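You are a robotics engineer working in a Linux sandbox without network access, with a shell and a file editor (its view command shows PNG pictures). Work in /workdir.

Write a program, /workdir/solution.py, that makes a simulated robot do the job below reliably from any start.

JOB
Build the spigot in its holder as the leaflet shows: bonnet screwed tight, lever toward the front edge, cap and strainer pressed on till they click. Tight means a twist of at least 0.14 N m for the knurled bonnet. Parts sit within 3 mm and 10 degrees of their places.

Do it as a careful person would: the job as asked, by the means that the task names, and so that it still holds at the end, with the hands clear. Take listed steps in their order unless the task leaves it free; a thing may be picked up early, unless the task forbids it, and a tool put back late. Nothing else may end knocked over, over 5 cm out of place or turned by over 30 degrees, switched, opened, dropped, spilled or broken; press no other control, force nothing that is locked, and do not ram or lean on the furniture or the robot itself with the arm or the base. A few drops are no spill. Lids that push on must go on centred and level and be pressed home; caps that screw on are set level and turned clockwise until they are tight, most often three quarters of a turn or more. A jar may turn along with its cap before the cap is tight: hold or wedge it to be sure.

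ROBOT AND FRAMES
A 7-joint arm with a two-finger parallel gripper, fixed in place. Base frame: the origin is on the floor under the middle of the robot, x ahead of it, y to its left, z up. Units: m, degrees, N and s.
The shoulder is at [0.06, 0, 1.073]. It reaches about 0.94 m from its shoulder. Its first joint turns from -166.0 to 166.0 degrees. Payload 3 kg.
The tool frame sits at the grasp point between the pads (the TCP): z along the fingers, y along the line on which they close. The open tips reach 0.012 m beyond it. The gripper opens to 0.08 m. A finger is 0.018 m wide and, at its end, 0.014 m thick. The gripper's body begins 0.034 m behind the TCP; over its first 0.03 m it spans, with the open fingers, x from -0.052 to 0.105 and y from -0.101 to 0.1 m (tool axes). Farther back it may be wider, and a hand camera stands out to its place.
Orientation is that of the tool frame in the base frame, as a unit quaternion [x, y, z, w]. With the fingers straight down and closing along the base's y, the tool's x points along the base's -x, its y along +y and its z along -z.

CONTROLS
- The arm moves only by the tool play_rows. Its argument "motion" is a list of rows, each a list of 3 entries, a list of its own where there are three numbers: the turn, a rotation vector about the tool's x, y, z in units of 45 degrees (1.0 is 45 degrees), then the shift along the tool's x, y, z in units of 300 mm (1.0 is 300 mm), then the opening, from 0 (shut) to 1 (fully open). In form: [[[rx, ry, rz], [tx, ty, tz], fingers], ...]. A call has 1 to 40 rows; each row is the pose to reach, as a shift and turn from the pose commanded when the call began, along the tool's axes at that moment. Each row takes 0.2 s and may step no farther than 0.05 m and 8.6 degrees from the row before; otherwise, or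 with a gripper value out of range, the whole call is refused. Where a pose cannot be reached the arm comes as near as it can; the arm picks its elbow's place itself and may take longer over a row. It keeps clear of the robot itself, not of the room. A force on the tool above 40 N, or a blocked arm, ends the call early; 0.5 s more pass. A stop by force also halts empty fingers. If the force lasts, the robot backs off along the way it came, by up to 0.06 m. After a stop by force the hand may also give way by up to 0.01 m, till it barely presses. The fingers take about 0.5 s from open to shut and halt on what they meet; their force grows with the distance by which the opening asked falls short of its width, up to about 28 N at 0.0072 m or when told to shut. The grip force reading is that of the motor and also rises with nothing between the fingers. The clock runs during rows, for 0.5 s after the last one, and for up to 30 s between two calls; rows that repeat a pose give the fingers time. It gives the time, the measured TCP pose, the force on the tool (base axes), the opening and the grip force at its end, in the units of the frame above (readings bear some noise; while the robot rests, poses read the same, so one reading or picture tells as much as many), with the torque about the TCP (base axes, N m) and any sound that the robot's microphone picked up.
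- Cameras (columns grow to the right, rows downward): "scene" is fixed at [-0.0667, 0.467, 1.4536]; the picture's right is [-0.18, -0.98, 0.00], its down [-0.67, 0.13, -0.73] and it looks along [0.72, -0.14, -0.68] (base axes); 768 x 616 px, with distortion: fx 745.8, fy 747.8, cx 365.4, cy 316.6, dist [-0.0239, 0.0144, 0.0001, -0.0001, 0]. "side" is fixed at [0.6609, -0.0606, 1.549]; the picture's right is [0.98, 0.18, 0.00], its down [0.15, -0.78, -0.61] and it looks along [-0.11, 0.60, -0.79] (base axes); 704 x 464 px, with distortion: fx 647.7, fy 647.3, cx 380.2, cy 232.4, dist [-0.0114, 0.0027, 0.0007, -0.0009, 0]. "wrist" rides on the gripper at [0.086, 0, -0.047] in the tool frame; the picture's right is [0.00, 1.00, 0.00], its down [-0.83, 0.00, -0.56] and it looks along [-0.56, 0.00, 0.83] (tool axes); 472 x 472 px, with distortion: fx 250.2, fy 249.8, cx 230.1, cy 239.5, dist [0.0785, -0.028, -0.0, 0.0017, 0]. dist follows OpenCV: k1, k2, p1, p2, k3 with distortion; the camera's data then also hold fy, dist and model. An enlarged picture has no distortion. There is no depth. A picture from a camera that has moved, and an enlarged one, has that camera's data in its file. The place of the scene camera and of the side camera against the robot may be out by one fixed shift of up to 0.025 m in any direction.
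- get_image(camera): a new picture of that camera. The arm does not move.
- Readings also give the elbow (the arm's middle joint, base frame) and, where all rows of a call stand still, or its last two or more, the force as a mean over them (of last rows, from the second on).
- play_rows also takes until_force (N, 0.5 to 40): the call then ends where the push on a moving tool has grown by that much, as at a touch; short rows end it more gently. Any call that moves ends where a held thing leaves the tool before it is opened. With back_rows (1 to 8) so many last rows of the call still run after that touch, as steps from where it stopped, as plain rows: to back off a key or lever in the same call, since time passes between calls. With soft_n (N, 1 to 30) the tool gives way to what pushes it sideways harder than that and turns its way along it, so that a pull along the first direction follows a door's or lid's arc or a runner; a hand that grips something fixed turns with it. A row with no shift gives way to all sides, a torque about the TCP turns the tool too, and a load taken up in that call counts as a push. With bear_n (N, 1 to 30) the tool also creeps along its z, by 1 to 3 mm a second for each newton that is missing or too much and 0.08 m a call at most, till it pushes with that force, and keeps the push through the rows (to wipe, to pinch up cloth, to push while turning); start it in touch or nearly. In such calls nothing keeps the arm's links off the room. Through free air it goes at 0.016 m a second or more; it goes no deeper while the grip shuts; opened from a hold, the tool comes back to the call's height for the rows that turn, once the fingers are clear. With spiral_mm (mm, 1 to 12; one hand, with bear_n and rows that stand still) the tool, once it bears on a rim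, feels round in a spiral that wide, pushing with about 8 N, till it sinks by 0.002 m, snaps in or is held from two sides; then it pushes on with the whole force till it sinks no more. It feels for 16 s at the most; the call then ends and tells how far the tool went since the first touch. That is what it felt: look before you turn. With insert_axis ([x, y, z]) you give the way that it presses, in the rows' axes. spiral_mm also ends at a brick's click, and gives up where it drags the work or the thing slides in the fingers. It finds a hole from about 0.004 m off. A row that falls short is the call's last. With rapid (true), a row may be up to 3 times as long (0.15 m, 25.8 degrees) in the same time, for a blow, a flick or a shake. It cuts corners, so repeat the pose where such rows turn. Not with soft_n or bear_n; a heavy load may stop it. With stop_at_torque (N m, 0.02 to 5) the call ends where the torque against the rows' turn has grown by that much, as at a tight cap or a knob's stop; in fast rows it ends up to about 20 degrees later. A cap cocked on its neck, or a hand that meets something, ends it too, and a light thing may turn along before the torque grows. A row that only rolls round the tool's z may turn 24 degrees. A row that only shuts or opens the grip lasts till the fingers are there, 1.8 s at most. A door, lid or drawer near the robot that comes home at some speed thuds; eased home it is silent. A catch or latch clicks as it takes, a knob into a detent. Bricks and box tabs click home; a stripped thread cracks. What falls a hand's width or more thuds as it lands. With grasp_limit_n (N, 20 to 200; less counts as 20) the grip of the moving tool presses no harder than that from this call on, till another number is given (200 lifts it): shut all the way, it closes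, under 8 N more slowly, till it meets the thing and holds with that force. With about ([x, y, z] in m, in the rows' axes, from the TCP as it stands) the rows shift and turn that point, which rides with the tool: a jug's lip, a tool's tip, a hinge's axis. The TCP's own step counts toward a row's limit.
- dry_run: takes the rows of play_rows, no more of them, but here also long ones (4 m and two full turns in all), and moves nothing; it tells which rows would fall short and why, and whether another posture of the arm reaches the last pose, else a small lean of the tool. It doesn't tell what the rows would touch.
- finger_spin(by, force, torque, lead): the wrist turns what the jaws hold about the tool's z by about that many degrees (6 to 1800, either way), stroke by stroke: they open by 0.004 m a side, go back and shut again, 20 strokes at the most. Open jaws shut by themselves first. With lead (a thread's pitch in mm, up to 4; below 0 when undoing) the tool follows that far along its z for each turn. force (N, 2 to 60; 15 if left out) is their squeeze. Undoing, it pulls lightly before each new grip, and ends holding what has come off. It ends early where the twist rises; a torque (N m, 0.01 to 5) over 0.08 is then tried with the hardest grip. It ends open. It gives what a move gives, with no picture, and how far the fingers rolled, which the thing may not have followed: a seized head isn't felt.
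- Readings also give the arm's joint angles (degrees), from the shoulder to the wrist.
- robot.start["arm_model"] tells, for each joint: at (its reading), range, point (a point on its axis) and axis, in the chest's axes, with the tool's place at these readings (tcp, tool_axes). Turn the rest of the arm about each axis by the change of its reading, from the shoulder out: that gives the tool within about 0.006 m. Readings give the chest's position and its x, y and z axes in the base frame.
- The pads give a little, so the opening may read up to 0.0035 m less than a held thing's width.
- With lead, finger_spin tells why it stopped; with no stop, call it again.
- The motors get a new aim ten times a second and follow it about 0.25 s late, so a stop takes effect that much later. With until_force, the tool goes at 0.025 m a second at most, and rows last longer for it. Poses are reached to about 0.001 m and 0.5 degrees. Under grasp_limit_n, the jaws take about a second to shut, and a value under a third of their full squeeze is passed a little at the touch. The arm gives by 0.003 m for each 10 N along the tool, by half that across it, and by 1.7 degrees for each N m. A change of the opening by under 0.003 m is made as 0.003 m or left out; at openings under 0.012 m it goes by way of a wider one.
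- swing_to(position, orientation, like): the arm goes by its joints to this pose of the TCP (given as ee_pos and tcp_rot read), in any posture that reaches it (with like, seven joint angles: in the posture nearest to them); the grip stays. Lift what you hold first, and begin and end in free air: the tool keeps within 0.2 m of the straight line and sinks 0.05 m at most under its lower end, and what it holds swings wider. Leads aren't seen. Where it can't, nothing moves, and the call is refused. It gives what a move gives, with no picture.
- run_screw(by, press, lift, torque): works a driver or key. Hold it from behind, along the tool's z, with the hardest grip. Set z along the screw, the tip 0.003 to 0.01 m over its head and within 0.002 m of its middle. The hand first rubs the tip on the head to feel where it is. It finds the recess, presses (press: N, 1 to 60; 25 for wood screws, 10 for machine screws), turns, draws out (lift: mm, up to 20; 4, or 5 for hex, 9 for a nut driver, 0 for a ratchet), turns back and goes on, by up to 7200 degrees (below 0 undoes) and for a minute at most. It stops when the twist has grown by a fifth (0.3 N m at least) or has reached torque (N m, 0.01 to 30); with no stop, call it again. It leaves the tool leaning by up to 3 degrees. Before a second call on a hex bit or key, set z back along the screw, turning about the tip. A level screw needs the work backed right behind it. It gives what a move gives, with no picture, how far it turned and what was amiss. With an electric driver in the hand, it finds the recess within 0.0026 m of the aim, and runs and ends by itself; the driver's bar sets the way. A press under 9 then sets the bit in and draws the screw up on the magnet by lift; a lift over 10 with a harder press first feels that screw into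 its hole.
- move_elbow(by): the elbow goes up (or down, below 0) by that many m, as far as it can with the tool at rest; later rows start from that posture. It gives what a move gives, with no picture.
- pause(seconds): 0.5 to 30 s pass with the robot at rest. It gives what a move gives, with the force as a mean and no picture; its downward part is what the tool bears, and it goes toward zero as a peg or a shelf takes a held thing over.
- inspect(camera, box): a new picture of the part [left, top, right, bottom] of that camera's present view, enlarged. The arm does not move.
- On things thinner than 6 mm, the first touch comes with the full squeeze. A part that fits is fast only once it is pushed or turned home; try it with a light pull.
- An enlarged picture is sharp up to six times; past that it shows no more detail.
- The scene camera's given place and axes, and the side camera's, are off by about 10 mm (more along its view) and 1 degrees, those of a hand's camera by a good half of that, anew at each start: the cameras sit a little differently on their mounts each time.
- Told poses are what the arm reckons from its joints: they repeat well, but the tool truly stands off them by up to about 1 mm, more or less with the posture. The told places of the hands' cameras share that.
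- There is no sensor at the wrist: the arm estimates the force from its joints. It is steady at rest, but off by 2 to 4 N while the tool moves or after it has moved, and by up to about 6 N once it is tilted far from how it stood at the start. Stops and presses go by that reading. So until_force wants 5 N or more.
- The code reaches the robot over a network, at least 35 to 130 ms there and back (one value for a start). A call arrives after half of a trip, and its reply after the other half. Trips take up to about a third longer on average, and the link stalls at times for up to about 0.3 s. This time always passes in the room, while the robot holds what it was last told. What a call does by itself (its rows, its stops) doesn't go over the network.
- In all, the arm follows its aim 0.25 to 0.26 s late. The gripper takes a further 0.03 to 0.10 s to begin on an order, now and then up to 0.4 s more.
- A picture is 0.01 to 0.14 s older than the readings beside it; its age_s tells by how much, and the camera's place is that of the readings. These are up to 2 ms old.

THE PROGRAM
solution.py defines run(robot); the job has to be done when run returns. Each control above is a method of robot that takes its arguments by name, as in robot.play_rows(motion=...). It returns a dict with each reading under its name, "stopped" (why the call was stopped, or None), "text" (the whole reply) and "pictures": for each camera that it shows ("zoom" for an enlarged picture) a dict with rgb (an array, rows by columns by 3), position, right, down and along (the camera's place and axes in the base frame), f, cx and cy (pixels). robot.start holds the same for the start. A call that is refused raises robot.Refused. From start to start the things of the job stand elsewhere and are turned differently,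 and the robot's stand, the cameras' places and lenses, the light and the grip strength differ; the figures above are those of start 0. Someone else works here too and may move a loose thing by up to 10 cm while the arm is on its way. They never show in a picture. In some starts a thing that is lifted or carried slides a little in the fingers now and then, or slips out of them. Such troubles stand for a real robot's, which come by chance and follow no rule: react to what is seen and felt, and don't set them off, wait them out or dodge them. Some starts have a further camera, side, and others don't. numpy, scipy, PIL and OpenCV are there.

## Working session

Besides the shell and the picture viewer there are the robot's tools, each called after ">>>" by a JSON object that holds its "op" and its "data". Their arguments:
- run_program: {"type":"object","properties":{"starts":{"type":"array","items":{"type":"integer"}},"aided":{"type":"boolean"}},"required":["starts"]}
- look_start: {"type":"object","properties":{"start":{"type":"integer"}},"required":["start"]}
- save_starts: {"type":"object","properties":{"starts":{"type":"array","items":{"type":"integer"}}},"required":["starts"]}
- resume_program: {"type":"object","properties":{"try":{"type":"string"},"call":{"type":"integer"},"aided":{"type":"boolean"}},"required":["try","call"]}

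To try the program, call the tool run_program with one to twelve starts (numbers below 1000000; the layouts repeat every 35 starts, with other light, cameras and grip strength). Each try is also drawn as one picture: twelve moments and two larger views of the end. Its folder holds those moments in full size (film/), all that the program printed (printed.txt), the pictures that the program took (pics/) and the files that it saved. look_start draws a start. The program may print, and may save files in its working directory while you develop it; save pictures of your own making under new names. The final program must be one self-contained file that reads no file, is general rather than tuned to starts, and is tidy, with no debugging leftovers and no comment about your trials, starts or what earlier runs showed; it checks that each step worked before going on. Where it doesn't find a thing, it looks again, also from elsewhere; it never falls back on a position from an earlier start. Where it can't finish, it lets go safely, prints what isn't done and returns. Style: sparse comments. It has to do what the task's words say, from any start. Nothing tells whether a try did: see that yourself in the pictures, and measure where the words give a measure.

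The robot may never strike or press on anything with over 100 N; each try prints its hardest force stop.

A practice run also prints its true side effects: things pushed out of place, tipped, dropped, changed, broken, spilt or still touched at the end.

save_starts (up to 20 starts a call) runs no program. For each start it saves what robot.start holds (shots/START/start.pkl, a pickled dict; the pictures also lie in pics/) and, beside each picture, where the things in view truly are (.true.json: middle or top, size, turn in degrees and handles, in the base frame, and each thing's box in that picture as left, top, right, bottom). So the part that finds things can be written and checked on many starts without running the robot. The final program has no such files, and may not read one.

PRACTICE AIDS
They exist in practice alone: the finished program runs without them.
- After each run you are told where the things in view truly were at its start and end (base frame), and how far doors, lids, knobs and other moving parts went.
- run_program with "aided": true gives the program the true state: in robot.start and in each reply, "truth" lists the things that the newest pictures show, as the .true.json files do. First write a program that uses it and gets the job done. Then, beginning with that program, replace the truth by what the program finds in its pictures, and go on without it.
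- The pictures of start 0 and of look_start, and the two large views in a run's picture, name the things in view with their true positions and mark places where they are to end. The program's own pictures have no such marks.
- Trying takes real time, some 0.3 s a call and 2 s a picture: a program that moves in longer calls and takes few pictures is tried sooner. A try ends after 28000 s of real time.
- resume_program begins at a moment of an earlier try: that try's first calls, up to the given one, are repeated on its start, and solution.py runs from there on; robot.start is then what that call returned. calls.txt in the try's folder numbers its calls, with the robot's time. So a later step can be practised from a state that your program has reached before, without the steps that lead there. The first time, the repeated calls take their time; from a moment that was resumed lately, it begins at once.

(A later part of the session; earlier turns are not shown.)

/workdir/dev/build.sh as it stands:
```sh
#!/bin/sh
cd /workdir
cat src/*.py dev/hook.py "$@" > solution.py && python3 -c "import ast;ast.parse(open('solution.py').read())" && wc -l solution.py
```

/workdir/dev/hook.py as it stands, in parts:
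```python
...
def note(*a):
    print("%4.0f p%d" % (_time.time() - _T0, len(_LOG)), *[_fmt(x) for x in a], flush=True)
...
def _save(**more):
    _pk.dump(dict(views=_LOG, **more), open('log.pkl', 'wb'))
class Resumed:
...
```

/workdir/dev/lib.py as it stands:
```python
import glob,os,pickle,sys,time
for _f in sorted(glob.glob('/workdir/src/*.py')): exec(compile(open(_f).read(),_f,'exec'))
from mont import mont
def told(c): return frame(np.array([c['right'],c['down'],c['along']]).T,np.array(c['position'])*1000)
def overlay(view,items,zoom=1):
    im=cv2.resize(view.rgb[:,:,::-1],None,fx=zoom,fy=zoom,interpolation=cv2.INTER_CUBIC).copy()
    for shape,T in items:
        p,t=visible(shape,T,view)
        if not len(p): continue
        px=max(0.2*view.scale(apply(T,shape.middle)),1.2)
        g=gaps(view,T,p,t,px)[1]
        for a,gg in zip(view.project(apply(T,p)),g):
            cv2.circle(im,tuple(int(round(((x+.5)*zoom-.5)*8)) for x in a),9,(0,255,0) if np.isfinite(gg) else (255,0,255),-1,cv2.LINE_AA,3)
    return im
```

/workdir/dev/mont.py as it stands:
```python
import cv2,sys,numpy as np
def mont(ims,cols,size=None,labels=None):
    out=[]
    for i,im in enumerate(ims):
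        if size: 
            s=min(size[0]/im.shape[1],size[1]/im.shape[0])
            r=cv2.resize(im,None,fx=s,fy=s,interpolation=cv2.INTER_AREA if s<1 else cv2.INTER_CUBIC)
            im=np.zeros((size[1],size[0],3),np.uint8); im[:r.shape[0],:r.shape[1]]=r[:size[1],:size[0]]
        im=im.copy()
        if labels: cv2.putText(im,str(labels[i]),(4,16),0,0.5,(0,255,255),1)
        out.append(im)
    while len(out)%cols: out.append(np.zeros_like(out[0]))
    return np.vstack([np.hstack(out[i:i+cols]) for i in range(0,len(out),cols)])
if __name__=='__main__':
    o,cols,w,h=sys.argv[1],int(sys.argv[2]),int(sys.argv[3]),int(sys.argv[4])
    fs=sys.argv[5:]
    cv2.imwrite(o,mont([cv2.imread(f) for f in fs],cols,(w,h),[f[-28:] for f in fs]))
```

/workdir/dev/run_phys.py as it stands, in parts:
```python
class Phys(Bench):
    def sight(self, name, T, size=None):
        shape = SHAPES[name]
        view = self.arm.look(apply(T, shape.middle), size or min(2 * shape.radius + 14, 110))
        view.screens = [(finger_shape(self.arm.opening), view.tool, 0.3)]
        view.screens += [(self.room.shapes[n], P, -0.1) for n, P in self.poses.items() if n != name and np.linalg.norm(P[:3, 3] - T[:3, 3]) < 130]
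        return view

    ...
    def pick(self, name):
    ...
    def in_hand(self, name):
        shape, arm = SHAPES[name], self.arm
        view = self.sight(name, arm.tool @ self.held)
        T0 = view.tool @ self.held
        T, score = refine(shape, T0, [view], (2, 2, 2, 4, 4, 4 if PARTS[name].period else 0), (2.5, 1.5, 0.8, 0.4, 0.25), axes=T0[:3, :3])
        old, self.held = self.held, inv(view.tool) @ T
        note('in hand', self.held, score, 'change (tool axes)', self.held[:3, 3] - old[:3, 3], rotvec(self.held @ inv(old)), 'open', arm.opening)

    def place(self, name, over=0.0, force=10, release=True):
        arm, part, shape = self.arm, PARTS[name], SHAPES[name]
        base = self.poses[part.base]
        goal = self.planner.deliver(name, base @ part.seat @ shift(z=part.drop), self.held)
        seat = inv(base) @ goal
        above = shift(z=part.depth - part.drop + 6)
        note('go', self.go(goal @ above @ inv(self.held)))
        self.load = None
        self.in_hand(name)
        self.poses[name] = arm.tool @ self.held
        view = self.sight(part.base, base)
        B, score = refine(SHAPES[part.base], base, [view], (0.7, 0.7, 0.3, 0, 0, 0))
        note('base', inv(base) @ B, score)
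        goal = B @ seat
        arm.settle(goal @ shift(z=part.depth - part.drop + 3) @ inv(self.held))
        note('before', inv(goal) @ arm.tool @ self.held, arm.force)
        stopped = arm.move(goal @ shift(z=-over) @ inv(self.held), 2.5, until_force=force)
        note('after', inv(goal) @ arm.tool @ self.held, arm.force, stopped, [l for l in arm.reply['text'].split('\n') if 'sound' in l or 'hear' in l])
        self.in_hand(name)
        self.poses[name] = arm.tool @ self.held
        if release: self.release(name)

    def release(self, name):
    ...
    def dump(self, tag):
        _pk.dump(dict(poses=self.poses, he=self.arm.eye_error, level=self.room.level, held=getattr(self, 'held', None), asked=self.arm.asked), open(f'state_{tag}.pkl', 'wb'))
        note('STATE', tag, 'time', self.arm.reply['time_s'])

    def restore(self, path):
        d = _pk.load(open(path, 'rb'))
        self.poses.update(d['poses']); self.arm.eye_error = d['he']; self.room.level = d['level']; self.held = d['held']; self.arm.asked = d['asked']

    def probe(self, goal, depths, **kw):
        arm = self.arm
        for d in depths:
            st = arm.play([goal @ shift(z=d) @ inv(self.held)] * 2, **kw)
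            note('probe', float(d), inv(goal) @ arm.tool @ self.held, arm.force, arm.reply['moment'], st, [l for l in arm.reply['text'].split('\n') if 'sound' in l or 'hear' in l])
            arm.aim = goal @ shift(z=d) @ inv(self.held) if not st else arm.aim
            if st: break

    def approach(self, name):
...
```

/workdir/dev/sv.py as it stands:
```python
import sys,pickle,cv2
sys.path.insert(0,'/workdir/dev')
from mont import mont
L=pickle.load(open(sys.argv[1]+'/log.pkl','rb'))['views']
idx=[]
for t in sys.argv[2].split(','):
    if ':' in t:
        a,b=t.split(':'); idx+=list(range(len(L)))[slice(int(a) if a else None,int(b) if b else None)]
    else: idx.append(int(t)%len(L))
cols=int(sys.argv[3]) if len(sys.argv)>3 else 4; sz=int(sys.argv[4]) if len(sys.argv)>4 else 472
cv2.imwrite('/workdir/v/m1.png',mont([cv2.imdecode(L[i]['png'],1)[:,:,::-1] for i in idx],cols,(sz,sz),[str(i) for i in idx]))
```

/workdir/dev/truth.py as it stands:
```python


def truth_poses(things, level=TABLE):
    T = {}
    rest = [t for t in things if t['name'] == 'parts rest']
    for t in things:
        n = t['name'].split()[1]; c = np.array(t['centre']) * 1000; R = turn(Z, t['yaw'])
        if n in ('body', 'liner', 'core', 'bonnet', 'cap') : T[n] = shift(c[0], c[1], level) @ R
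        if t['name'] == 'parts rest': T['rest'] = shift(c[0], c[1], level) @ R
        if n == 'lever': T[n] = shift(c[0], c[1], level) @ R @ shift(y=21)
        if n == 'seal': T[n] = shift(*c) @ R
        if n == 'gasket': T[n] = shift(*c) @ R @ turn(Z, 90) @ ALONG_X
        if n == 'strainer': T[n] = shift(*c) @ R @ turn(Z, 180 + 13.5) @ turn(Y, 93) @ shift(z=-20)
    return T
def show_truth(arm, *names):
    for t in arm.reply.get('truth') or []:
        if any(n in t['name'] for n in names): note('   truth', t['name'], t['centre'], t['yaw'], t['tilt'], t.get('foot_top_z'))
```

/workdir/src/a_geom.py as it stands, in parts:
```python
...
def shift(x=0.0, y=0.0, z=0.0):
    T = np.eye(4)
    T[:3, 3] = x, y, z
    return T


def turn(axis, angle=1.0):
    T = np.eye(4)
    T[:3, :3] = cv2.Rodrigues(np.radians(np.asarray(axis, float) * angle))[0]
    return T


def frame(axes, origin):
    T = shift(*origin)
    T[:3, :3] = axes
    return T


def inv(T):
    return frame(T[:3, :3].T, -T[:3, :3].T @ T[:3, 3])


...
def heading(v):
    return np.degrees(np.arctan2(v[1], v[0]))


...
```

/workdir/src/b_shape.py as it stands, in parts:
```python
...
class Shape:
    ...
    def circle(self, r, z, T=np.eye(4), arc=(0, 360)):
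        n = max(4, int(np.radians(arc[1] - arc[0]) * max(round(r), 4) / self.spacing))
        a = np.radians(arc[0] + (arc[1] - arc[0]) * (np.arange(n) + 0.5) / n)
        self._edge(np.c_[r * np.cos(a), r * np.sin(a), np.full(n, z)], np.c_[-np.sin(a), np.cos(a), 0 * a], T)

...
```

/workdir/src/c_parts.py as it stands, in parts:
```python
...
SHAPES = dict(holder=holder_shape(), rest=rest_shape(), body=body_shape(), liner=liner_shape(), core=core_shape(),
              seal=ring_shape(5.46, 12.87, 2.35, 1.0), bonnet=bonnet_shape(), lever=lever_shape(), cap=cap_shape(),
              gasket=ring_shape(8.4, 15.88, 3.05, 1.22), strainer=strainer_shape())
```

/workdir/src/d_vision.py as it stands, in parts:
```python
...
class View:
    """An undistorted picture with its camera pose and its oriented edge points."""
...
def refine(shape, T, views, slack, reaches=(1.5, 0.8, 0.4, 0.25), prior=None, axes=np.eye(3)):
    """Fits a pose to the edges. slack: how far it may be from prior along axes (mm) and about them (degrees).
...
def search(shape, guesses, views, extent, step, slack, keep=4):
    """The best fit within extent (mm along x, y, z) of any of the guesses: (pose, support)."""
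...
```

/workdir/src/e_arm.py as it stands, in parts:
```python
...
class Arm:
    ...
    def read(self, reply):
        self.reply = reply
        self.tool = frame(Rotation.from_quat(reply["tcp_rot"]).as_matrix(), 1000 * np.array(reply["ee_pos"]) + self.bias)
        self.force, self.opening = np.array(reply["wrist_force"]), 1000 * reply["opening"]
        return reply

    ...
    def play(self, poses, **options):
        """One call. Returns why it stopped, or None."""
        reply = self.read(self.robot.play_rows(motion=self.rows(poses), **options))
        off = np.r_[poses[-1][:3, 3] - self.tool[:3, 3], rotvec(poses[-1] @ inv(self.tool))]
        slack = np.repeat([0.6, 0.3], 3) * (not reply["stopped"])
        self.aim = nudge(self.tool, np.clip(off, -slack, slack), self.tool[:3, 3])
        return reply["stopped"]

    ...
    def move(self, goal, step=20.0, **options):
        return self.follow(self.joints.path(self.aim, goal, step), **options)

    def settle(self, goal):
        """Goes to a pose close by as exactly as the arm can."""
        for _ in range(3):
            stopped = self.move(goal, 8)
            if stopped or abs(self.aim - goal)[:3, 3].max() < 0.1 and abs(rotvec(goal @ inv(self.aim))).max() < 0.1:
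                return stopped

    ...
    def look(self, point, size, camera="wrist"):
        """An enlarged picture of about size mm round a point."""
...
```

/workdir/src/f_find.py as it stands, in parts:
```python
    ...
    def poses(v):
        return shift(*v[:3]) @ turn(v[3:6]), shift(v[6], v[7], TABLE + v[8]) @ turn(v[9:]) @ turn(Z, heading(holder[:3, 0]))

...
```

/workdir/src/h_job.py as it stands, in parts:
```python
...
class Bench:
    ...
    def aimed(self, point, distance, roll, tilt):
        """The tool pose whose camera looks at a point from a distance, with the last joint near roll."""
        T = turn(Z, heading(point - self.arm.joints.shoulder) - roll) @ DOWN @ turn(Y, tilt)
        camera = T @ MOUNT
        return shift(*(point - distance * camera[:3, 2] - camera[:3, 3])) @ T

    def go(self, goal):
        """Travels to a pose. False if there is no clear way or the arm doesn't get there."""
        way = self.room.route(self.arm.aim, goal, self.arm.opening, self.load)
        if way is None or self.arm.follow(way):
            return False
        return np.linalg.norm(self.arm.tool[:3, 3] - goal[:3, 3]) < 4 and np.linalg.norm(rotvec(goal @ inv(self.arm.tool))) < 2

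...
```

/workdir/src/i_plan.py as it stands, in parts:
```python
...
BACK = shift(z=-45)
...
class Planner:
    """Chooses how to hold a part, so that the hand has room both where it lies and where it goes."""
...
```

>>> {"op": "resume_program", "data": {"try": "runs/015_start0", "call": 74, "aided": true}}

```text
start 0: the program ran to its end; ended at 99 s after 22 calls; force stops 0; side effects: none; picture: runs/021_start0/film.png
truly, at the start (base frame, m): spigot body middle [0.444, 0.559, 0.758], turned 1.0 degrees; valve liner middle [0.666, 0.426, 0.755], turned 46.0 degrees; valve core middle [0.471, 0.409, 0.773], turned 50.0 degrees; stem seal middle [0.716, 0.389, 0.755], turned -30.0 degrees; spigot lever middle [0.52, 0.323, 0.746], turned -6.0 degrees; shank gasket middle [0.688, 0.341, 0.762], turned -120.0 degrees; knurled bonnet middle [0.524, 0.61, 0.75], turned -38.0 degrees; stem cap middle [0.528, 0.395, 0.748], turned -14.0 degrees; mesh strainer middle [0.663, 0.289, 0.757], turned 136.0 degrees
truly, at the end (base frame, m): spigot body middle [0.595, 0.474, 0.792], turned -45.0 degrees; valve liner middle [0.595, 0.475, 0.793], turned 135.0 degrees; valve core middle [0.471, 0.409, 0.773], turned 50.0 degrees; stem seal middle [0.716, 0.389, 0.755], turned -30.0 degrees; spigot lever middle [0.52, 0.323, 0.746], turned -6.0 degrees; shank gasket middle [0.688, 0.341, 0.762], turned -120.0 degrees; knurled bonnet middle [0.524, 0.61, 0.75], turned -38.0 degrees; stem cap middle [0.528, 0.395, 0.748], turned -14.0 degrees; mesh strainer middle [0.663, 0.289, 0.757], turned 136.0 degrees; parts rest middle [0.688, 0.34, 0.748], turned -30.0 degrees; spigot leaflet middle [0.768, 0.691, 0.873], turned -31.0 degrees; gift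 bottle middle [0.37, 0.691, 0.812], turned -45.0 degrees; gift bottle middle [0.43, 0.751, 0.812], turned -20.0 degrees; gift bottle middle [0.31, 0.631, 0.812], turned -70.0 degrees
   1 p1 yaw -120.03
   3 p2 press 3 [0.56, -0.66, 3.43] [-0.2, -1.8, 0.4] None [] [('spigot body', [0.595, 0.474, 0.792], 0), ('valve liner', [0.595, 0.475, 0.795], 0)]
   4 p2 press 0 [0.26, -0.36, 0.73] [0.1, -1.7, -0.2] None [] [('spigot body', [0.595, 0.474, 0.792], 0), ('valve liner', [0.595, 0.475, 0.795], 0)]
   4 p2 press -2 [0.36, -0.36, 0.23] [-0.5, -2.4, 2.7] None [] [('spigot body', [0.595, 0.474, 0.792], 0), ('valve liner', [0.595, 0.475, 0.795], 0)]
   5 p2 press -4 [0.46, -0.36, 0.23] [-1.9, -3.6, 7.0] None [] [('spigot body', [0.595, 0.474, 0.792], 0), ('valve liner', [0.595, 0.475, 0.795], 0)]
   6 p2 press -6 [0.56, -0.36, 0.13] [-2.5, -4.1, 8.9] None [] [('spigot body', [0.595, 0.474, 0.792], 0), ('valve liner', [0.595, 0.475, 0.795], 0)]
   6 p2 press -8 [0.66, -0.26, 0.13] [-3.9, -5.3, 12.4] None [] [('spigot body', [0.595, 0.474, 0.792], 0), ('valve liner', [0.595, 0.475, 0.795], 0)]
   7 p2 press -10 [0.66, -0.26, 0.03] [-3.2, -6.2, 15.5] None [] [('spigot body', [0.595, 0.474, 0.792], 0), ('valve liner', [0.595, 0.475, 0.795], 0)]
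   8 p2 press -12 [1.06, -0.46, -0.77] [-4.4, -7.4, 18.6] None [] [('spigot body', [0.595, 0.474, 0.792], 0), ('valve liner', [0.595, 0.475, 0.795], 1)]
   9 p2 press -14 [0.86, -0.36, -2.27] [-4.4, -7.5, 19.3] None [] [('spigot body', [0.595, 0.474, 0.792], 0), ('valve liner', [0.595, 0.475, 0.793], 1)]
   9 p2 press -16 [0.96, -0.26, -2.37] [-5.2, -8.3, 21.9] None [] [('spigot body', [0.595, 0.474, 0.792], 0), ('valve liner', [0.595, 0.475, 0.793], 1)]
  10 p2 press -18 [1.16, -0.26, -2.57] [-6.2, -9.1, 24.8] None [] [('spigot body', [0.595, 0.474, 0.792], 0), ('valve liner', [0.595, 0.475, 0.793], 1)]
  11 p2 press -20 [1.26, -0.16, -2.67] [-7.5, -10.3, 28.5] None [] [('spigot body', [0.595, 0.474, 0.792], 0), ('valve liner', [0.595, 0.475, 0.793], 1)]
  14 p4 body [-0.09 -0.05 0.26 | 0.00 0.00 0.00] 0.75
  14 p4 liner [0.11 -0.07 5.15 | 0.00 0.00 0.00] 0.31
  14 p4    truth valve liner [0.595, 0.475, 0.793] 135.00 1 [0.778, 0.808]
  14 p4 STATE liner time 98.60
```

```bash
cd /workdir && cat runs/021_start0/printed.txt | cut -c1-250; python3 dev/sv.py runs/021_start0 0:4 4 400
```

```text
   1 p1 yaw -120.03
   3 p2 press 3 [0.56, -0.66, 3.43] [-0.2, -1.8, 0.4] None [] [('spigot body', [0.595, 0.474, 0.792], 0), ('valve liner', [0.595, 0.475, 0.795], 0)]
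   4 p2 press 0 [0.26, -0.36, 0.73] [0.1, -1.7, -0.2] None [] [('spigot body', [0.595, 0.474, 0.792], 0), ('valve liner', [0.595, 0.475, 0.795], 0)]
   4 p2 press -2 [0.36, -0.36, 0.23] [-0.5, -2.4, 2.7] None [] [('spigot body', [0.595, 0.474, 0.792], 0), ('valve liner', [0.595, 0.475, 0.795], 0)]
   5 p2 press -4 [0.46, -0.36, 0.23] [-1.9, -3.6, 7.0] None [] [('spigot body', [0.595, 0.474, 0.792], 0), ('valve liner', [0.595, 0.475, 0.795], 0)]
   6 p2 press -6 [0.56, -0.36, 0.13] [-2.5, -4.1, 8.9] None [] [('spigot body', [0.595, 0.474, 0.792], 0), ('valve liner', [0.595, 0.475, 0.795], 0)]
   6 p2 press -8 [0.66, -0.26, 0.13] [-3.9, -5.3, 12.4] None [] [('spigot body', [0.595, 0.474, 0.792], 0), ('valve liner', [0.595, 0.475, 0.795], 0)]
   7 p2 press -10 [0.66, -0.26, 0.03] [-3.2, -6.2, 15.5] None [] [('spigot body', [0.595, 0.474, 0.792], 0), ('valve liner', [0.595, 0.475, 0.795], 0)]
   8 p2 press -12 [1.06, -0.46, -0.77] [-4.4, -7.4, 18.6] None [] [('spigot body', [0.595, 0.474, 0.792], 0), ('valve liner', [0.595, 0.475, 0.795], 1)]
   9 p2 press -14 [0.86, -0.36, -2.27] [-4.4, -7.5, 19.3] None [] [('spigot body', [0.595, 0.474, 0.792], 0), ('valve liner', [0.595, 0.475, 0.793], 1)]
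   9 p2 press -16 [0.96, -0.26, -2.37] [-5.2, -8.3, 21.9] None [] [('spigot body', [0.595, 0.474, 0.792], 0), ('valve liner', [0.595, 0.475, 0.793], 1)]
  10 p2 press -18 [1.16, -0.26, -2.57] [-6.2, -9.1, 24.8] None [] [('spigot body', [0.595, 0.474, 0.792], 0), ('valve liner', [0.595, 0.475, 0.793], 1)]
  11 p2 press -20 [1.26, -0.16, -2.67] [-7.5, -10.3, 28.5] None [] [('spigot body', [0.595, 0.474, 0.792], 0), ('valve liner', [0.595, 0.475, 0.793], 1)]
  14 p4 body [-0.09 -0.05 0.26 | 0.00 0.00 0.00] 0.75
  14 p4 liner [0.11 -0.07 5.15 | 0.00 0.00 0.00] 0.31
  14 p4    truth valve liner [0.595, 0.475, 0.793] 135.00 1 [0.778, 0.808]
  14 p4 STATE liner time 98.60
```

View /workdir/v/m1.png

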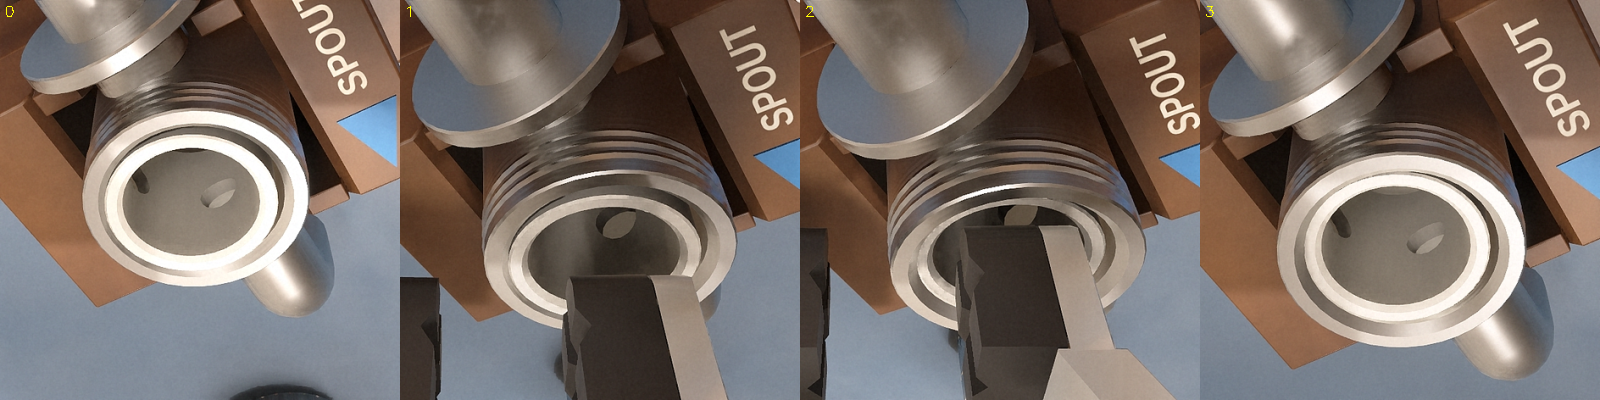

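```bash
cd /workdir && tail -1 runs/020_start0/calls.txt; cat > dev/r1.py <<'EOF'


def run(robot):
    b = Phys(Resumed(robot, '/workdir/shots/0/start.pkl')); b.planner = Planner(b.room)
    try:
        b.restore('/workdir/runs/018_start0/state_on.pkl')
        arm = b.arm; B = b.poses['body']; arm.asked = arm.opening
        arm.look(B[:3,3]+45*Z, 60)
        arm.move(arm.aim @ BACK)
        H = b.poses['holder']
        b.poses['bonnet'] = B @ shift(z=27.5); del b.poses['seal'], b.poses['liner']
        b.go(b.aimed(B[:3,3] + 50*Z, 125, -30, 0))
        view = b.sight('bonnet', b.poses['bonnet'], 70)
        N, sc = search(SHAPES['bonnet'], [b.poses['bonnet']], [view], (3,3,0), 0.8, (2,2,0.5,0,0,0)); note('bonnet', inv(H) @ N, sc)
        b.poses['bonnet'] = N
        view = b.sight('core', b.poses['core'], 90)
        C0 = frame(H[:3,:3], np.r_[N[:2,3], H[2,3] + 34.1 + 4])
        C, sc = max((refine(SHAPES['core'], C0 @ turn(Z, a), [view], (0.4,0.4,0.3,0.3,0.3,10), (0.6,0.3)) for a in range(-90, 90, 15)), key=lambda f: f[1])
        note('core', inv(H) @ C, sc); show_truth(arm, 'core')
        b.poses['core'] = C; b.poses['body'] = frame(H[:3,:3], C0[:3,3] - 4*Z)
        b.pick('lever'); goal = b.approach('lever'); b.dump('above')
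        b.probe(goal, [22, 18, 15, 13, 11, 9, 6, 3, 1, 0, -1, -2, -4], until_force=12)
        b.in_hand('lever'); show_truth(arm, 'lever', 'core')
        b.poses['lever'] = arm.tool @ b.held
        b.dump('lever')
    finally:
        _save()
EOF
dev/build.sh dev/truth.py dev/run_phys.py dev/r1.py
```

```text
207 392.1 s inspect
1171 solution.py
```

>>> {"op": "resume_program", "data": {"try": "runs/020_start0", "call": 207, "aided": true}}

```text
start 0: the program ran to its end; ended at 427 s after 34 calls; force stops 0; side effects: spigot lever is still touched; picture: runs/022_start0/film.png
truly, at the start (base frame, m): spigot body middle [0.444, 0.559, 0.758], turned 1.0 degrees; valve liner middle [0.666, 0.426, 0.755], turned 46.0 degrees; valve core middle [0.471, 0.409, 0.773], turned 50.0 degrees; stem seal middle [0.716, 0.389, 0.755], turned -30.0 degrees; spigot lever middle [0.52, 0.323, 0.746], turned -6.0 degrees; shank gasket middle [0.688, 0.341, 0.762], turned -120.0 degrees; knurled bonnet middle [0.524, 0.61, 0.75], turned -38.0 degrees; stem cap middle [0.528, 0.395, 0.748], turned -14.0 degrees; mesh strainer middle [0.663, 0.289, 0.757], turned 136.0 degrees
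truly, at the end (base frame, m): spigot body middle [0.596, 0.472, 0.792], turned -46.0 degrees; valve core middle [0.597, 0.473, 0.811], turned -34.0 degrees; spigot lever middle [0.576, 0.469, 0.84], turned -77.0 degrees; shank gasket middle [0.688, 0.341, 0.762], turned -120.0 degrees; knurled bonnet middle [0.596, 0.472, 0.812], turned -46.0 degrees; stem cap middle [0.528, 0.395, 0.748], turned -14.0 degrees; mesh strainer middle [0.663, 0.29, 0.757], turned 147.0 degrees; parts rest middle [0.688, 0.34, 0.748], turned -30.0 degrees; spigot leaflet middle [0.768, 0.691, 0.873], turned -31.0 degrees; gift bottle middle [0.37, 0.691, 0.812], turned -45.0 degrees; gift bottle middle [0.43, 0.751, 0.812], turned -20.0 degrees; gift bottle middle [0.31, 0.631, 0.812], turned -70.0 degrees
73]
 148 p4 down None [-0.1, -0.8, 0.2]
 149 p5 second look [-0.03 -0.03 0.04 | -0.21 0.08 0.94] 0.67 tool off [-0.47 0.47 -0.60 | -0.24 -0.29 -0.21]
 150 p5 grip 19.20 28.30 [0.3, -0.9, 0.0] expected [0.57 -0.50 14.15 | z -0.009 0.003 -1.000 yaw -90.7]
 151 p6 in hand [0.78 -0.22 13.95 | z -0.008 0.006 -1.000 yaw -91.4] 0.77 change (tool axes) [0.2, 0.28, -0.2] [0.17, -0.01, -0.63] open 19.20
 152 p7 in hand [0.87 -0.42 13.88 | z -0.010 0.020 -1.000 yaw -91.2] 0.78 change (tool axes) [0.1, -0.2, -0.07] [0.84, 0.1, 0.14] open 19.20
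 156 p7 go True
 157 p8 in hand [0.75 -0.09 13.95 | z -0.008 -0.006 -1.000 yaw -91.2] 0.74 change (tool axes) [-0.12, 0.33, 0.07] [-1.52, -0.12, 0.02] open 19.20
 157 p9 base [0.00 0.00 0.00 | 0.00 0.00 0.00] 0.00
 158 p9 before [0.23 -0.30 25.20 | 0.14 0.12 -0.25] [1.1, -1.7, -0.6]
 158 p9 STATE above time 414.40
 158 p9 probe 22.00 [0.45 -0.24 22.80 | 0.14 0.12 -0.25] [0.7, -1.2, -0.5] [0.03, -0.04, 0.12] None []
 159 p9 probe 18.00 [0.55 -0.26 18.60 | 0.14 0.12 -0.25] [1.0, -1.4, -0.1] [0.02, 0.11, 0.23] None []
 160 p9 probe 15.00 [0.34 -0.30 15.20 | 0.14 0.12 -0.25] [1.0, -1.0, 0.9] [-0.08, 0.0, 0.25] None []
 161 p9 probe 13.00 [0.53 -0.34 13.20 | 0.14 0.12 -0.25] [1.4, -1.4, 0.7] [0.1, 0.06, 0.2] None []
 162 p9 probe 11.00 [0.05 0.19 12.50 | 0.14 0.12 -0.25] [1.6, -1.4, 2.8] [0.09, 0.01, 0.22] None []
 163 p9 probe 9.00 [-0.12 0.36 12.40 | 0.26 0.10 -0.25] [0.9, -1.9, 6.5] [0.1, 0.04, 0.19] None []
 165 p9 probe 6.00 [-0.37 0.73 12.30 | 0.27 0.22 -0.25] [-0.4, -2.1, 11.5] [0.06, 0.09, 0.2] None []
 167 p9 probe 3.00 [-0.15 0.94 12.00 | 0.51 0.30 -0.25] [-0.2, -3.2, 16.0] [0.07, 0.09, 0.19] None []
 169 p9 probe 1.00 [-0.30 1.15 12.00 | 0.40 0.32 -0.25] [-2.4, -3.7, 18.4] [0.07, 0.14, 0.22] None []
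 170 p9 probe 0.00 [-0.69 1.24 12.00 | 0.40 0.32 -0.14] [-3.2, -4.9, 21.9] [0.03, 0.18, 0.2] None []
 172 p9 probe -1.00 [-0.76 1.39 12.00 | 0.51 0.30 -0.25] [-2.6, -4.3, 21.1] [0.04, 0.18, 0.23] None []
 174 p9 probe -2.00 [-0.64 1.18 11.90 | 0.64 0.40 -0.25] [-1.9, -3.7, 22.4] [0.0, 0.1, 0.25] None []
 175 p9 probe -4.00 [-0.80 1.35 11.80 | 0.75 0.39 -0.25] [-2.6, -4.3, 25.6] [-0.01, 0.13, 0.2] None []
 176 p10 in hand [0.81 -0.06 13.80 | z -0.020 -0.009 -1.000 yaw -90.6] 0.79 change (tool axes) [0.06, 0.02, -0.15] [-0.14, 0.67, 0.6] open 19.20
 176 p10    truth valve core [0.597, 0.473, 0.811] -34.00 1 [0.778, 0.844]
 176 p10    truth spigot lever [0.576, 0.469, 0.84] -77.00 0 [0.834, 0.846]
 176 p10 STATE lever time 427.00
```

```bash
cd /workdir && cat runs/022_start0/printed.txt | cut -c1-250; python3 dev/sv.py runs/022_start0 1: 4 400
```

```text
 145 p2 bonnet [2.40 -0.15 61.82 | 0.09 -0.03 0.25] 0.76
 145 p3 core [2.55 0.06 38.13 | z 0.003 0.002 1.000 yaw -31.5] 0.45
 145 p3    truth valve core [0.596, 0.472, 0.811] -33.00 0 [0.778, 0.844]
 147 p3 go True G [-0.00 -0.00 13.60 | z 0.000 0.000 -1.000 yaw -90.0]
 147 p4 lever lies [521.38 342.88 739.53 | 0.00 0.00 -6.73] 0.49 vs truth [-0.70 -1.08 -0.02 | 0.00 0.00 -0.73]
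 148 p4 down None [-0.1, -0.8, 0.2]
 149 p5 second look [-0.03 -0.03 0.04 | -0.21 0.08 0.94] 0.67 tool off [-0.47 0.47 -0.60 | -0.24 -0.29 -0.21]
 150 p5 grip 19.20 28.30 [0.3, -0.9, 0.0] expected [0.57 -0.50 14.15 | z -0.009 0.003 -1.000 yaw -90.7]
 151 p6 in hand [0.78 -0.22 13.95 | z -0.008 0.006 -1.000 yaw -91.4] 0.77 change (tool axes) [0.2, 0.28, -0.2] [0.17, -0.01, -0.63] open 19.20
 152 p7 in hand [0.87 -0.42 13.88 | z -0.010 0.020 -1.000 yaw -91.2] 0.78 change (tool axes) [0.1, -0.2, -0.07] [0.84, 0.1, 0.14] open 19.20
 156 p7 go True
 157 p8 in hand [0.75 -0.09 13.95 | z -0.008 -0.006 -1.000 yaw -91.2] 0.74 change (tool axes) [-0.12, 0.33, 0.07] [-1.52, -0.12, 0.02] open 19.20
 157 p9 base [0.00 0.00 0.00 | 0.00 0.00 0.00] 0.00
 158 p9 before [0.23 -0.30 25.20 | 0.14 0.12 -0.25] [1.1, -1.7, -0.6]
 158 p9 STATE above time 414.40
 158 p9 probe 22.00 [0.45 -0.24 22.80 | 0.14 0.12 -0.25] [0.7, -1.2, -0.5] [0.03, -0.04, 0.12] None []
 159 p9 probe 18.00 [0.55 -0.26 18.60 | 0.14 0.12 -0.25] [1.0, -1.4, -0.1] [0.02, 0.11, 0.23] None []
 160 p9 probe 15.00 [0.34 -0.30 15.20 | 0.14 0.12 -0.25] [1.0, -1.0, 0.9] [-0.08, 0.0, 0.25] None []
 161 p9 probe 13.00 [0.53 -0.34 13.20 | 0.14 0.12 -0.25] [1.4, -1.4, 0.7] [0.1, 0.06, 0.2] None []
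 162 p9 probe 11.00 [0.05 0.19 12.50 | 0.14 0.12 -0.25] [1.6, -1.4, 2.8] [0.09, 0.01, 0.22] None []
 163 p9 probe 9.00 [-0.12 0.36 12.40 | 0.26 0.10 -0.25] [0.9, -1.9, 6.5] [0.1, 0.04, 0.19] None []
 165 p9 probe 6.00 [-0.37 0.73 12.30 | 0.27 0.22 -0.25] [-0.4, -2.1, 11.5] [0.06, 0.09, 0.2] None []
 167 p9 probe 3.00 [-0.15 0.94 12.00 | 0.51 0.30 -0.25] [-0.2, -3.2, 16.0] [0.07, 0.09, 0.19] None []
 169 p9 probe 1.00 [-0.30 1.15 12.00 | 0.40 0.32 -0.25] [-2.4, -3.7, 18.4] [0.07, 0.14, 0.22] None []
 170 p9 probe 0.00 [-0.69 1.24 12.00 | 0.40 0.32 -0.14] [-3.2, -4.9, 21.9] [0.03, 0.18, 0.2] None []
 172 p9 probe -1.00 [-0.76 1.39 12.00 | 0.51 0.30 -0.25] [-2.6, -4.3, 21.1] [0.04, 0.18, 0.23] None []
 174 p9 probe -2.00 [-0.64 1.18 11.90 | 0.64 0.40 -0.25] [-1.9, -3.7, 22.4] [0.0, 0.1, 0.25] None []
 175 p9 probe -4.00 [-0.80 1.35 11.80 | 0.75 0.39 -0.25] [-2.6, -4.3, 25.6] [-0.01, 0.13, 0.2] None []
 176 p10 in hand [0.81 -0.06 13.80 | z -0.020 -0.009 -1.000 yaw -90.6] 0.79 change (tool axes) [0.06, 0.02, -0.15] [-0.14, 0.67, 0.6] open 19.20
 176 p10    truth valve core [0.597, 0.473, 0.811] -34.00 1 [0.778, 0.844]
 176 p10    truth spigot lever [0.576, 0.469, 0.84] -77.00 0 [0.834, 0.846]
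 176 p10 STATE lever time 427.00
```

```bash
cd /workdir && python3 dev/sv.py runs/022_start0 2,3,4,6,7,9 3 520
```

```text
(no output)
```

View /workdir/v/m1.png

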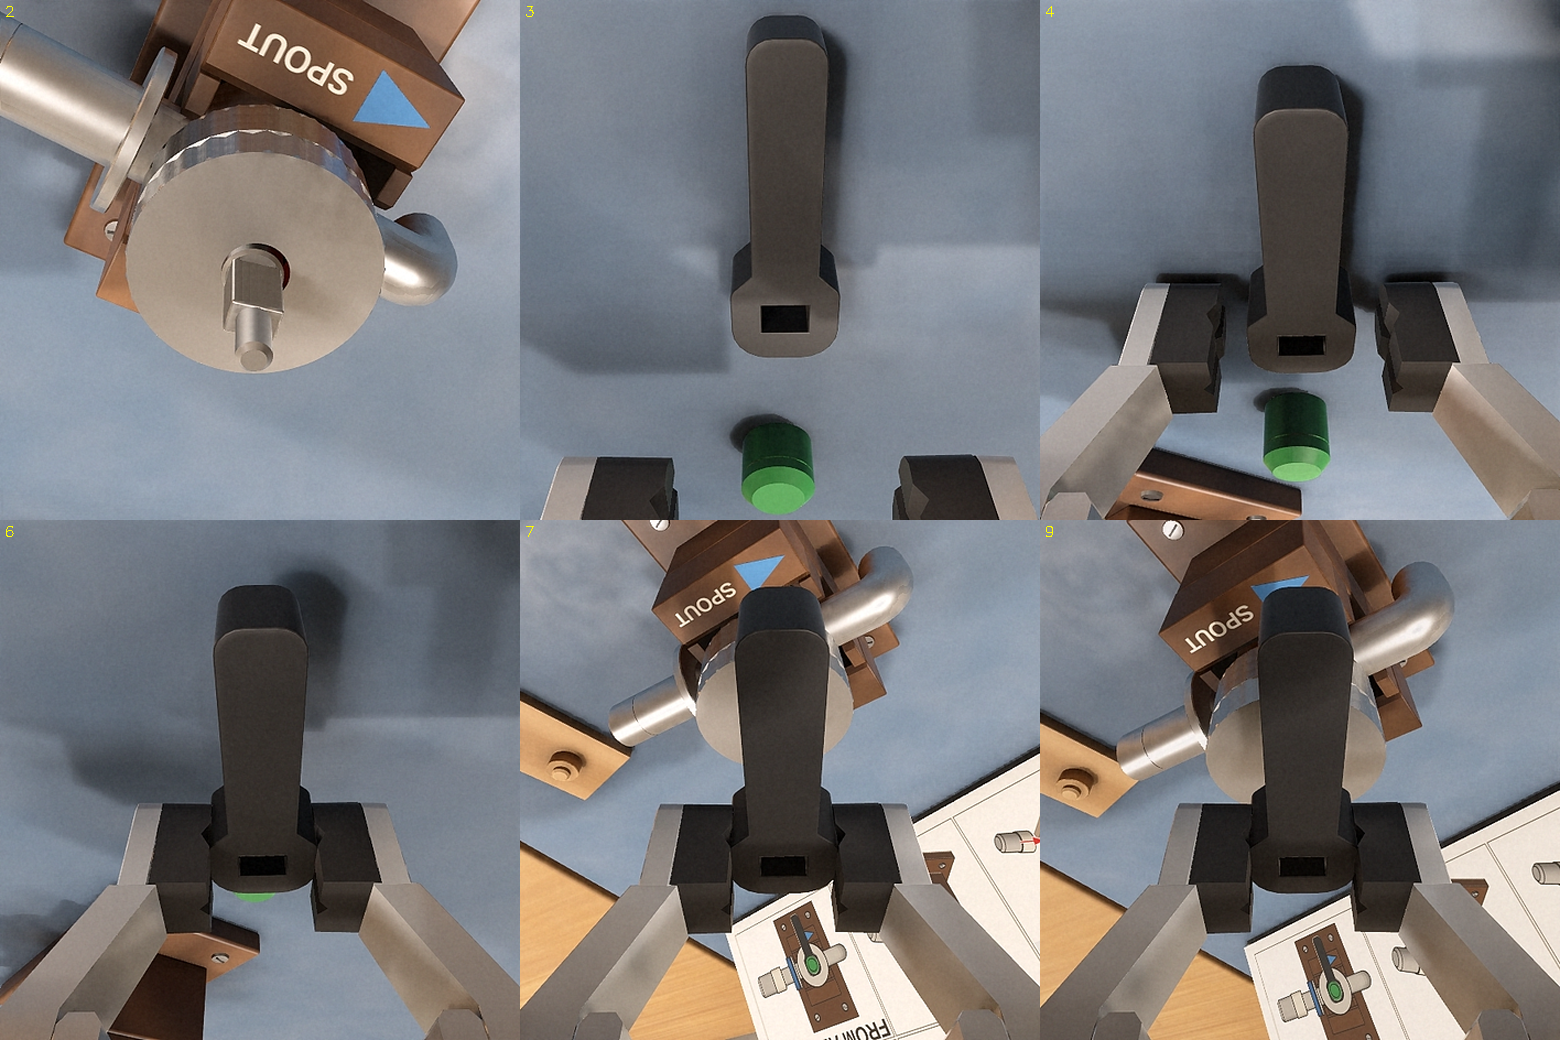

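```bash
cd /workdir && cat >> dev/lib.py <<'EOF'
def logged(run, i):
    d=pickle.load(open(f'/workdir/runs/{run}/log.pkl','rb'))['views'][i]
    v=View(dict(rgb=cv2.imdecode(d['png'],1),f=d['f'],cx=d['centre'][0],cy=d['centre'][1]),d['pose']); v.tool=d['tool']; v.opening=d['opening']; v.truth=d['truth']
    return v
def edge_image(view,zoom=2):
    im=cv2.resize(view.rgb[:,:,::-1],None,fx=zoom,fy=zoom,interpolation=cv2.INTER_CUBIC).copy()
    for a in view.edge_at: cv2.circle(im,tuple(int(round(((x+.5)*zoom-.5)*8)) for x in a),5,(0,0,255),-1,cv2.LINE_AA,3)
    return im
EOF
cat > dev/t9.py <<'EOF'
exec(open('/workdir/dev/lib.py').read())
st=pickle.load(open('runs/022_start0/state_above.pkl','rb')); P=st['poses']; H=P['holder']
v=logged('022_start0',2); v.screens=[(SHAPES['bonnet'],P['bonnet'],-0.1)]
C0=frame(H[:3,:3],np.r_[P['bonnet'][:2,3],H[2,3]+38.1])
for a in range(-90,90,15):
    C,sc=search(SHAPES['core'],[C0@turn(Z,a)],[v],(1.5,1.5,0),0.3,(0.6,0.6,0.3,0.3,0.3,10),keep=2)
    print(a,(inv(H)@C)[:3,3].round(2),round(heading((inv(H)@C)[:3,0]),1),round(sc,2))
    if a==15: best=C
a=overlay(v,[(SHAPES['core'],best)],4); b=edge_image(v,4)
cv2.imwrite('v/m1.png',np.hstack([a[800:1450,700:1200],b[800:1450,700:1200],cv2.resize(v.rgb[:,:,::-1],None,fx=4,fy=4,interpolation=cv2.INTER_CUBIC)[800:1450,700:1200]]))
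EOF
python3 dev/t9.py
```

```text
-90 [ 2.74  0.18 38.11] -88.6 0.48
-75 [ 2.76  0.17 38.12] -75.9 0.43
-60 [ 2.81  0.19 38.12] -58.1 0.47
-45 [ 2.78  0.17 38.13] -41.0 0.42
-30 [ 2.72  0.15 38.11] -29.1 0.47
-15 [ 2.76  0.19 38.11] -15.6 0.43
0 [ 2.72  0.15 38.09] 6.9 0.61
15 [ 2.94  0.23 38.13] 12.6 0.63
30 [ 2.75  0.16 38.12] 33.2 0.47
45 [ 2.75  0.18 38.11] 43.6 0.45
60 [ 2.77  0.18 38.12] 58.2 0.42
75 [ 2.73  0.16 38.11] 80.2 0.48
```

View /workdir/v/m1.png

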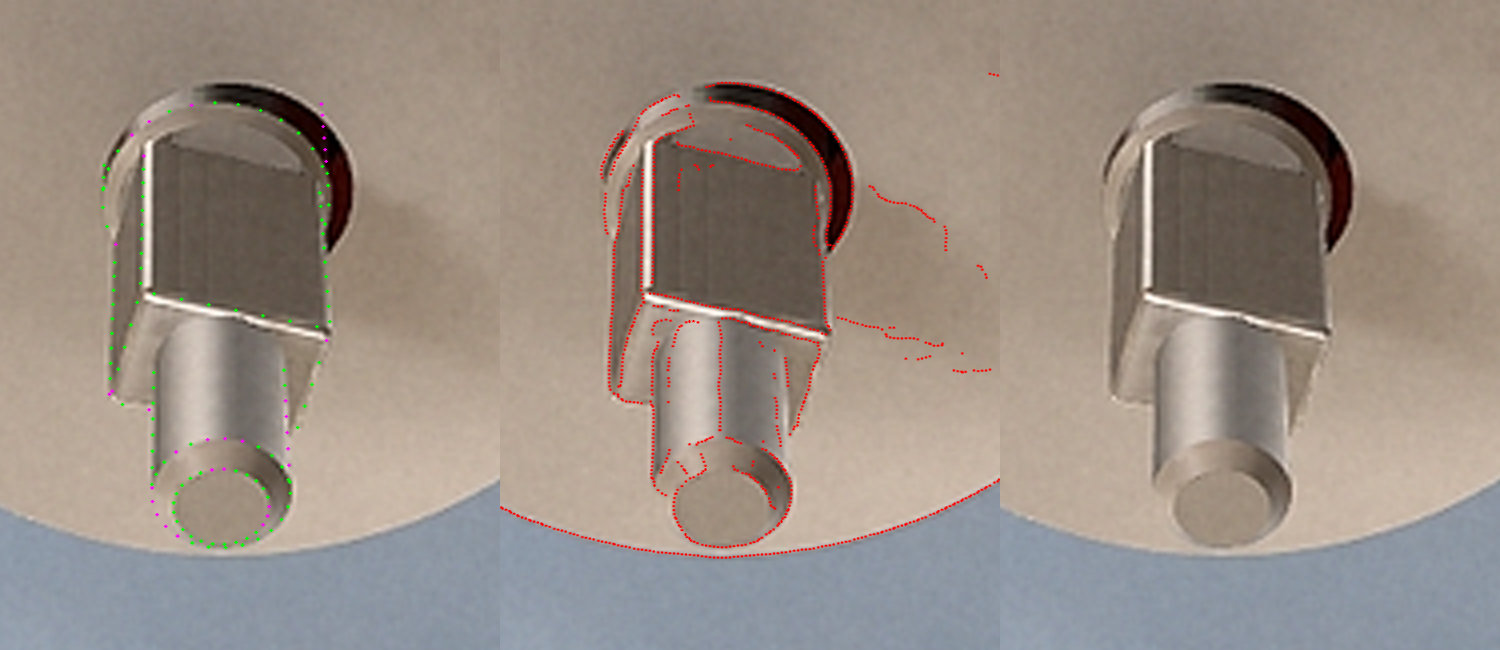

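```bash
cd /workdir && grep -n "414.4" runs/022_start0/calls.txt; cat > dev/r1.py <<'EOF'


def run(robot):
    b = Phys(Resumed(robot, '/workdir/shots/0/start.pkl')); b.planner = Planner(b.room)
    try:
        b.restore('/workdir/runs/022_start0/state_above.pkl')
        arm = b.arm; H = b.poses['holder']
        arm.look(H[:3,3]+85*Z, 60)
        C = b.poses['core'] = H @ shift(2.9, 0.2, 38.13) @ turn(Z, 12.6)
        goal = C @ shift(z=44.4)
        arm.move(goal @ shift(z=25) @ inv(b.held)); b.in_hand('lever')
        arm.settle(goal @ shift(z=23) @ inv(b.held))
        b.probe(goal, [18, 14, 12, 11, 9, 6, 3, 1, 0, -1, -2, -4])
        b.in_hand('lever'); show_truth(arm, 'lever', 'core')
        arm.settle(goal @ shift(z=0.5) @ inv(b.held))
        for a in (-3, -6, -9, -12.6, -16, -20, -30, -20, -12):
            arm.play([goal @ turn(Z, a) @ shift(z=0.5) @ inv(b.held)] * 3)
            note('turn', a, inv(H) @ arm.tool @ b.held, arm.force, arm.reply['moment']); show_truth(arm, 'lever', 'core', 'bonnet')
        b.in_hand('lever')
        b.poses['lever'] = arm.tool @ b.held
        b.release('lever')
        b.dump('lever')
        b.poses['core'] = C = H @ shift(2.9, 0.2, 38.13)
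        b.pick('cap'); goal = b.approach('cap'); b.dump('abovecap')
        b.probe(goal, [12, 10, 9, 8, 7, 6, 5, 4, 3, 2, 1, 0, -1, -2, -3, -4, -6, -8, -10, -12])
        b.in_hand('cap'); show_truth(arm, 'cap', 'lever', 'core')
    finally:
        _save()
EOF
dev/build.sh dev/truth.py dev/run_phys.py dev/r1.py; sed -i "s/if 'sound' in l or 'hear' in l/if not l.startswith(('time','ee_pos','tcp_rot','wrist_f','mean f','moment','opening','grasp_f','joint','elbow','chest'))/g" dev/run_phys.py;  dev/build.sh dev/truth.py dev/run_phys.py dev/r1.py
```

```text
227:227 414.4 s play_rows
1172 solution.py
1172 solution.py
```

>>> {"op": "resume_program", "data": {"try": "runs/022_start0", "call": 227, "aided": true}}

```text
start 0: the program ran to its end; ended at 487 s after 68 calls; force stops 0; side effects: spigot lever is still touched; spigot cap is still touched; picture: runs/023_start0/film.png
truly, at the start (base frame, m): spigot body middle [0.444, 0.559, 0.758], turned 1.0 degrees; valve liner middle [0.666, 0.426, 0.755], turned 46.0 degrees; valve core middle [0.471, 0.409, 0.773], turned 50.0 degrees; stem seal middle [0.716, 0.389, 0.755], turned -30.0 degrees; spigot lever middle [0.52, 0.323, 0.746], turned -6.0 degrees; shank gasket middle [0.688, 0.341, 0.762], turned -120.0 degrees; knurled bonnet middle [0.524, 0.61, 0.75], turned -38.0 degrees; stem cap middle [0.528, 0.395, 0.748], turned -14.0 degrees; mesh strainer middle [0.663, 0.289, 0.757], turned 136.0 degrees
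truly, at the end (base frame, m): spigot body middle [0.596, 0.472, 0.792], turned -44.0 degrees; spigot lever middle [0.58, 0.459, 0.829], turned -51.0 degrees; shank gasket middle [0.688, 0.341, 0.762], turned -120.0 degrees; knurled bonnet middle [0.596, 0.472, 0.812], turned -43.0 degrees; stem cap middle [0.597, 0.473, 0.843], turned -148.0 degrees; mesh strainer middle [0.663, 0.29, 0.757], turned 147.0 degrees; parts rest middle [0.688, 0.34, 0.748], turned -30.0 degrees; spigot leaflet middle [0.768, 0.691, 0.873], turned -31.0 degrees; gift bottle middle [0.37, 0.691, 0.812], turned -45.0 degrees; gift bottle middle [0.43, 0.751, 0.812], turned -20.0 degrees; gift bottle middle [0.31, 0.631, 0.812], turned -70.0 degrees
0.7]
  74 p11 STATE abovecap time 467.20
  74 p11 probe 12.00 [-0.07 0.02 12.13 | -0.02 -0.13 0.05] [0.6, -1.8, -0.4] [0.13, -0.02, 0.01] None []
  75 p11 probe 10.00 [-0.30 -0.30 10.23 | -0.02 -0.13 0.05] [0.9, -2.2, -0.4] [0.21, 0.04, -0.04] None []
  76 p11 probe 9.00 [-0.48 -0.05 9.33 | -0.02 -0.13 0.05] [0.5, -2.1, -0.6] [0.23, -0.04, 0.01] None []
  77 p11 probe 8.00 [-0.04 -0.11 8.23 | -0.02 -0.13 0.05] [0.6, -2.2, -0.5] [0.17, -0.04, 0.03] None []
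  78 p11 probe 7.00 [-0.21 0.00 7.33 | -0.02 -0.13 0.05] [0.8, -2.2, -0.1] [0.19, -0.06, -0.01] None []
  80 p11 probe 6.00 [-0.24 -0.22 6.23 | -0.02 -0.13 0.05] [0.7, -2.4, 0.0] [0.24, 0.01, 0.0] None []
  82 p11 probe 5.00 [-0.21 0.00 5.43 | -0.02 -0.13 0.05] [0.2, -2.2, -0.2] [0.16, -0.03, 0.07] None []
  83 p11 probe 4.00 [-0.35 -0.02 4.13 | -0.02 -0.13 0.05] [0.6, -2.1, -0.5] [0.13, -0.03, 0.13] None []
  85 p11 probe 3.00 [-0.26 -0.08 3.33 | -0.02 -0.13 0.05] [0.5, -1.7, 0.0] [0.11, 0.0, 0.14] None []
  87 p11 probe 2.00 [-0.35 -0.02 2.23 | -0.02 -0.13 0.05] [0.2, -2.3, -0.1] [0.23, -0.02, 0.08] None []
  89 p11 probe 1.00 [-0.62 -0.07 1.93 | -0.02 -0.13 0.05] [0.0, -2.5, 2.1] [0.25, -0.02, 0.11] None []
  91 p11 probe 0.00 [-0.90 -0.12 1.93 | -0.02 -0.13 0.05] [-0.2, -2.6, 4.0] [0.25, -0.03, 0.09] None []
  92 p11 probe -1.00 [-1.16 -0.31 1.63 | -0.03 -0.12 0.16] [-0.7, -3.2, 5.9] [0.25, 0.0, 0.1] None []
  94 p11 probe -2.00 [-1.30 -0.34 1.63 | -0.03 -0.12 0.16] [-1.5, -4.0, 7.9] [0.21, 0.0, 0.1] None []
  96 p11 probe -3.00 [-1.27 -0.15 1.53 | -0.14 -0.10 0.15] [-1.2, -3.0, 9.0] [0.2, 0.01, 0.09] None []
  99 p11 probe -4.00 [-1.75 -0.40 1.53 | -0.01 -0.01 0.16] [-2.4, -4.3, 11.3] [0.14, -0.02, 0.03] None []
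 101 p11 probe -6.00 [-1.62 -0.54 1.43 | -0.10 0.12 0.16] [-1.4, -4.0, 13.7] [0.21, -0.02, 0.05] None []
 103 p11 probe -8.00 [-2.14 -0.42 1.03 | -0.10 0.12 0.16] [-2.8, -4.1, 16.1] [0.2, -0.07, 0.02] None []
 106 p11 probe -10.00 [-2.40 -0.61 -0.57 | -0.10 0.12 0.16] [-1.6, -5.0, 17.0] [0.2, -0.03, 0.07] None []
 108 p11 probe -12.00 [-1.81 -0.42 -1.77 | -0.08 0.23 0.16] [-1.9, -3.8, 17.2] [0.18, 0.0, -0.01] None ['heard: snap']
 109 p12 in hand [-1.96 0.20 15.06 | z 0.184 -0.019 -0.983 yaw 15.3] 0.31 change (tool axes) [0.75, 0.3, -0.22] [-0.94, -0.57, -0.18] open 16.00
 109 p12    truth valve core [0.597, 0.472, 0.811] -51.00 1 [0.778, 0.844]
 109 p12    truth spigot lever [0.58, 0.459, 0.829] -51.00 2 [0.822, 0.835]
 109 p12    truth stem cap [0.597, 0.473, 0.843] -148.00 1 [0.835, 0.85]
```

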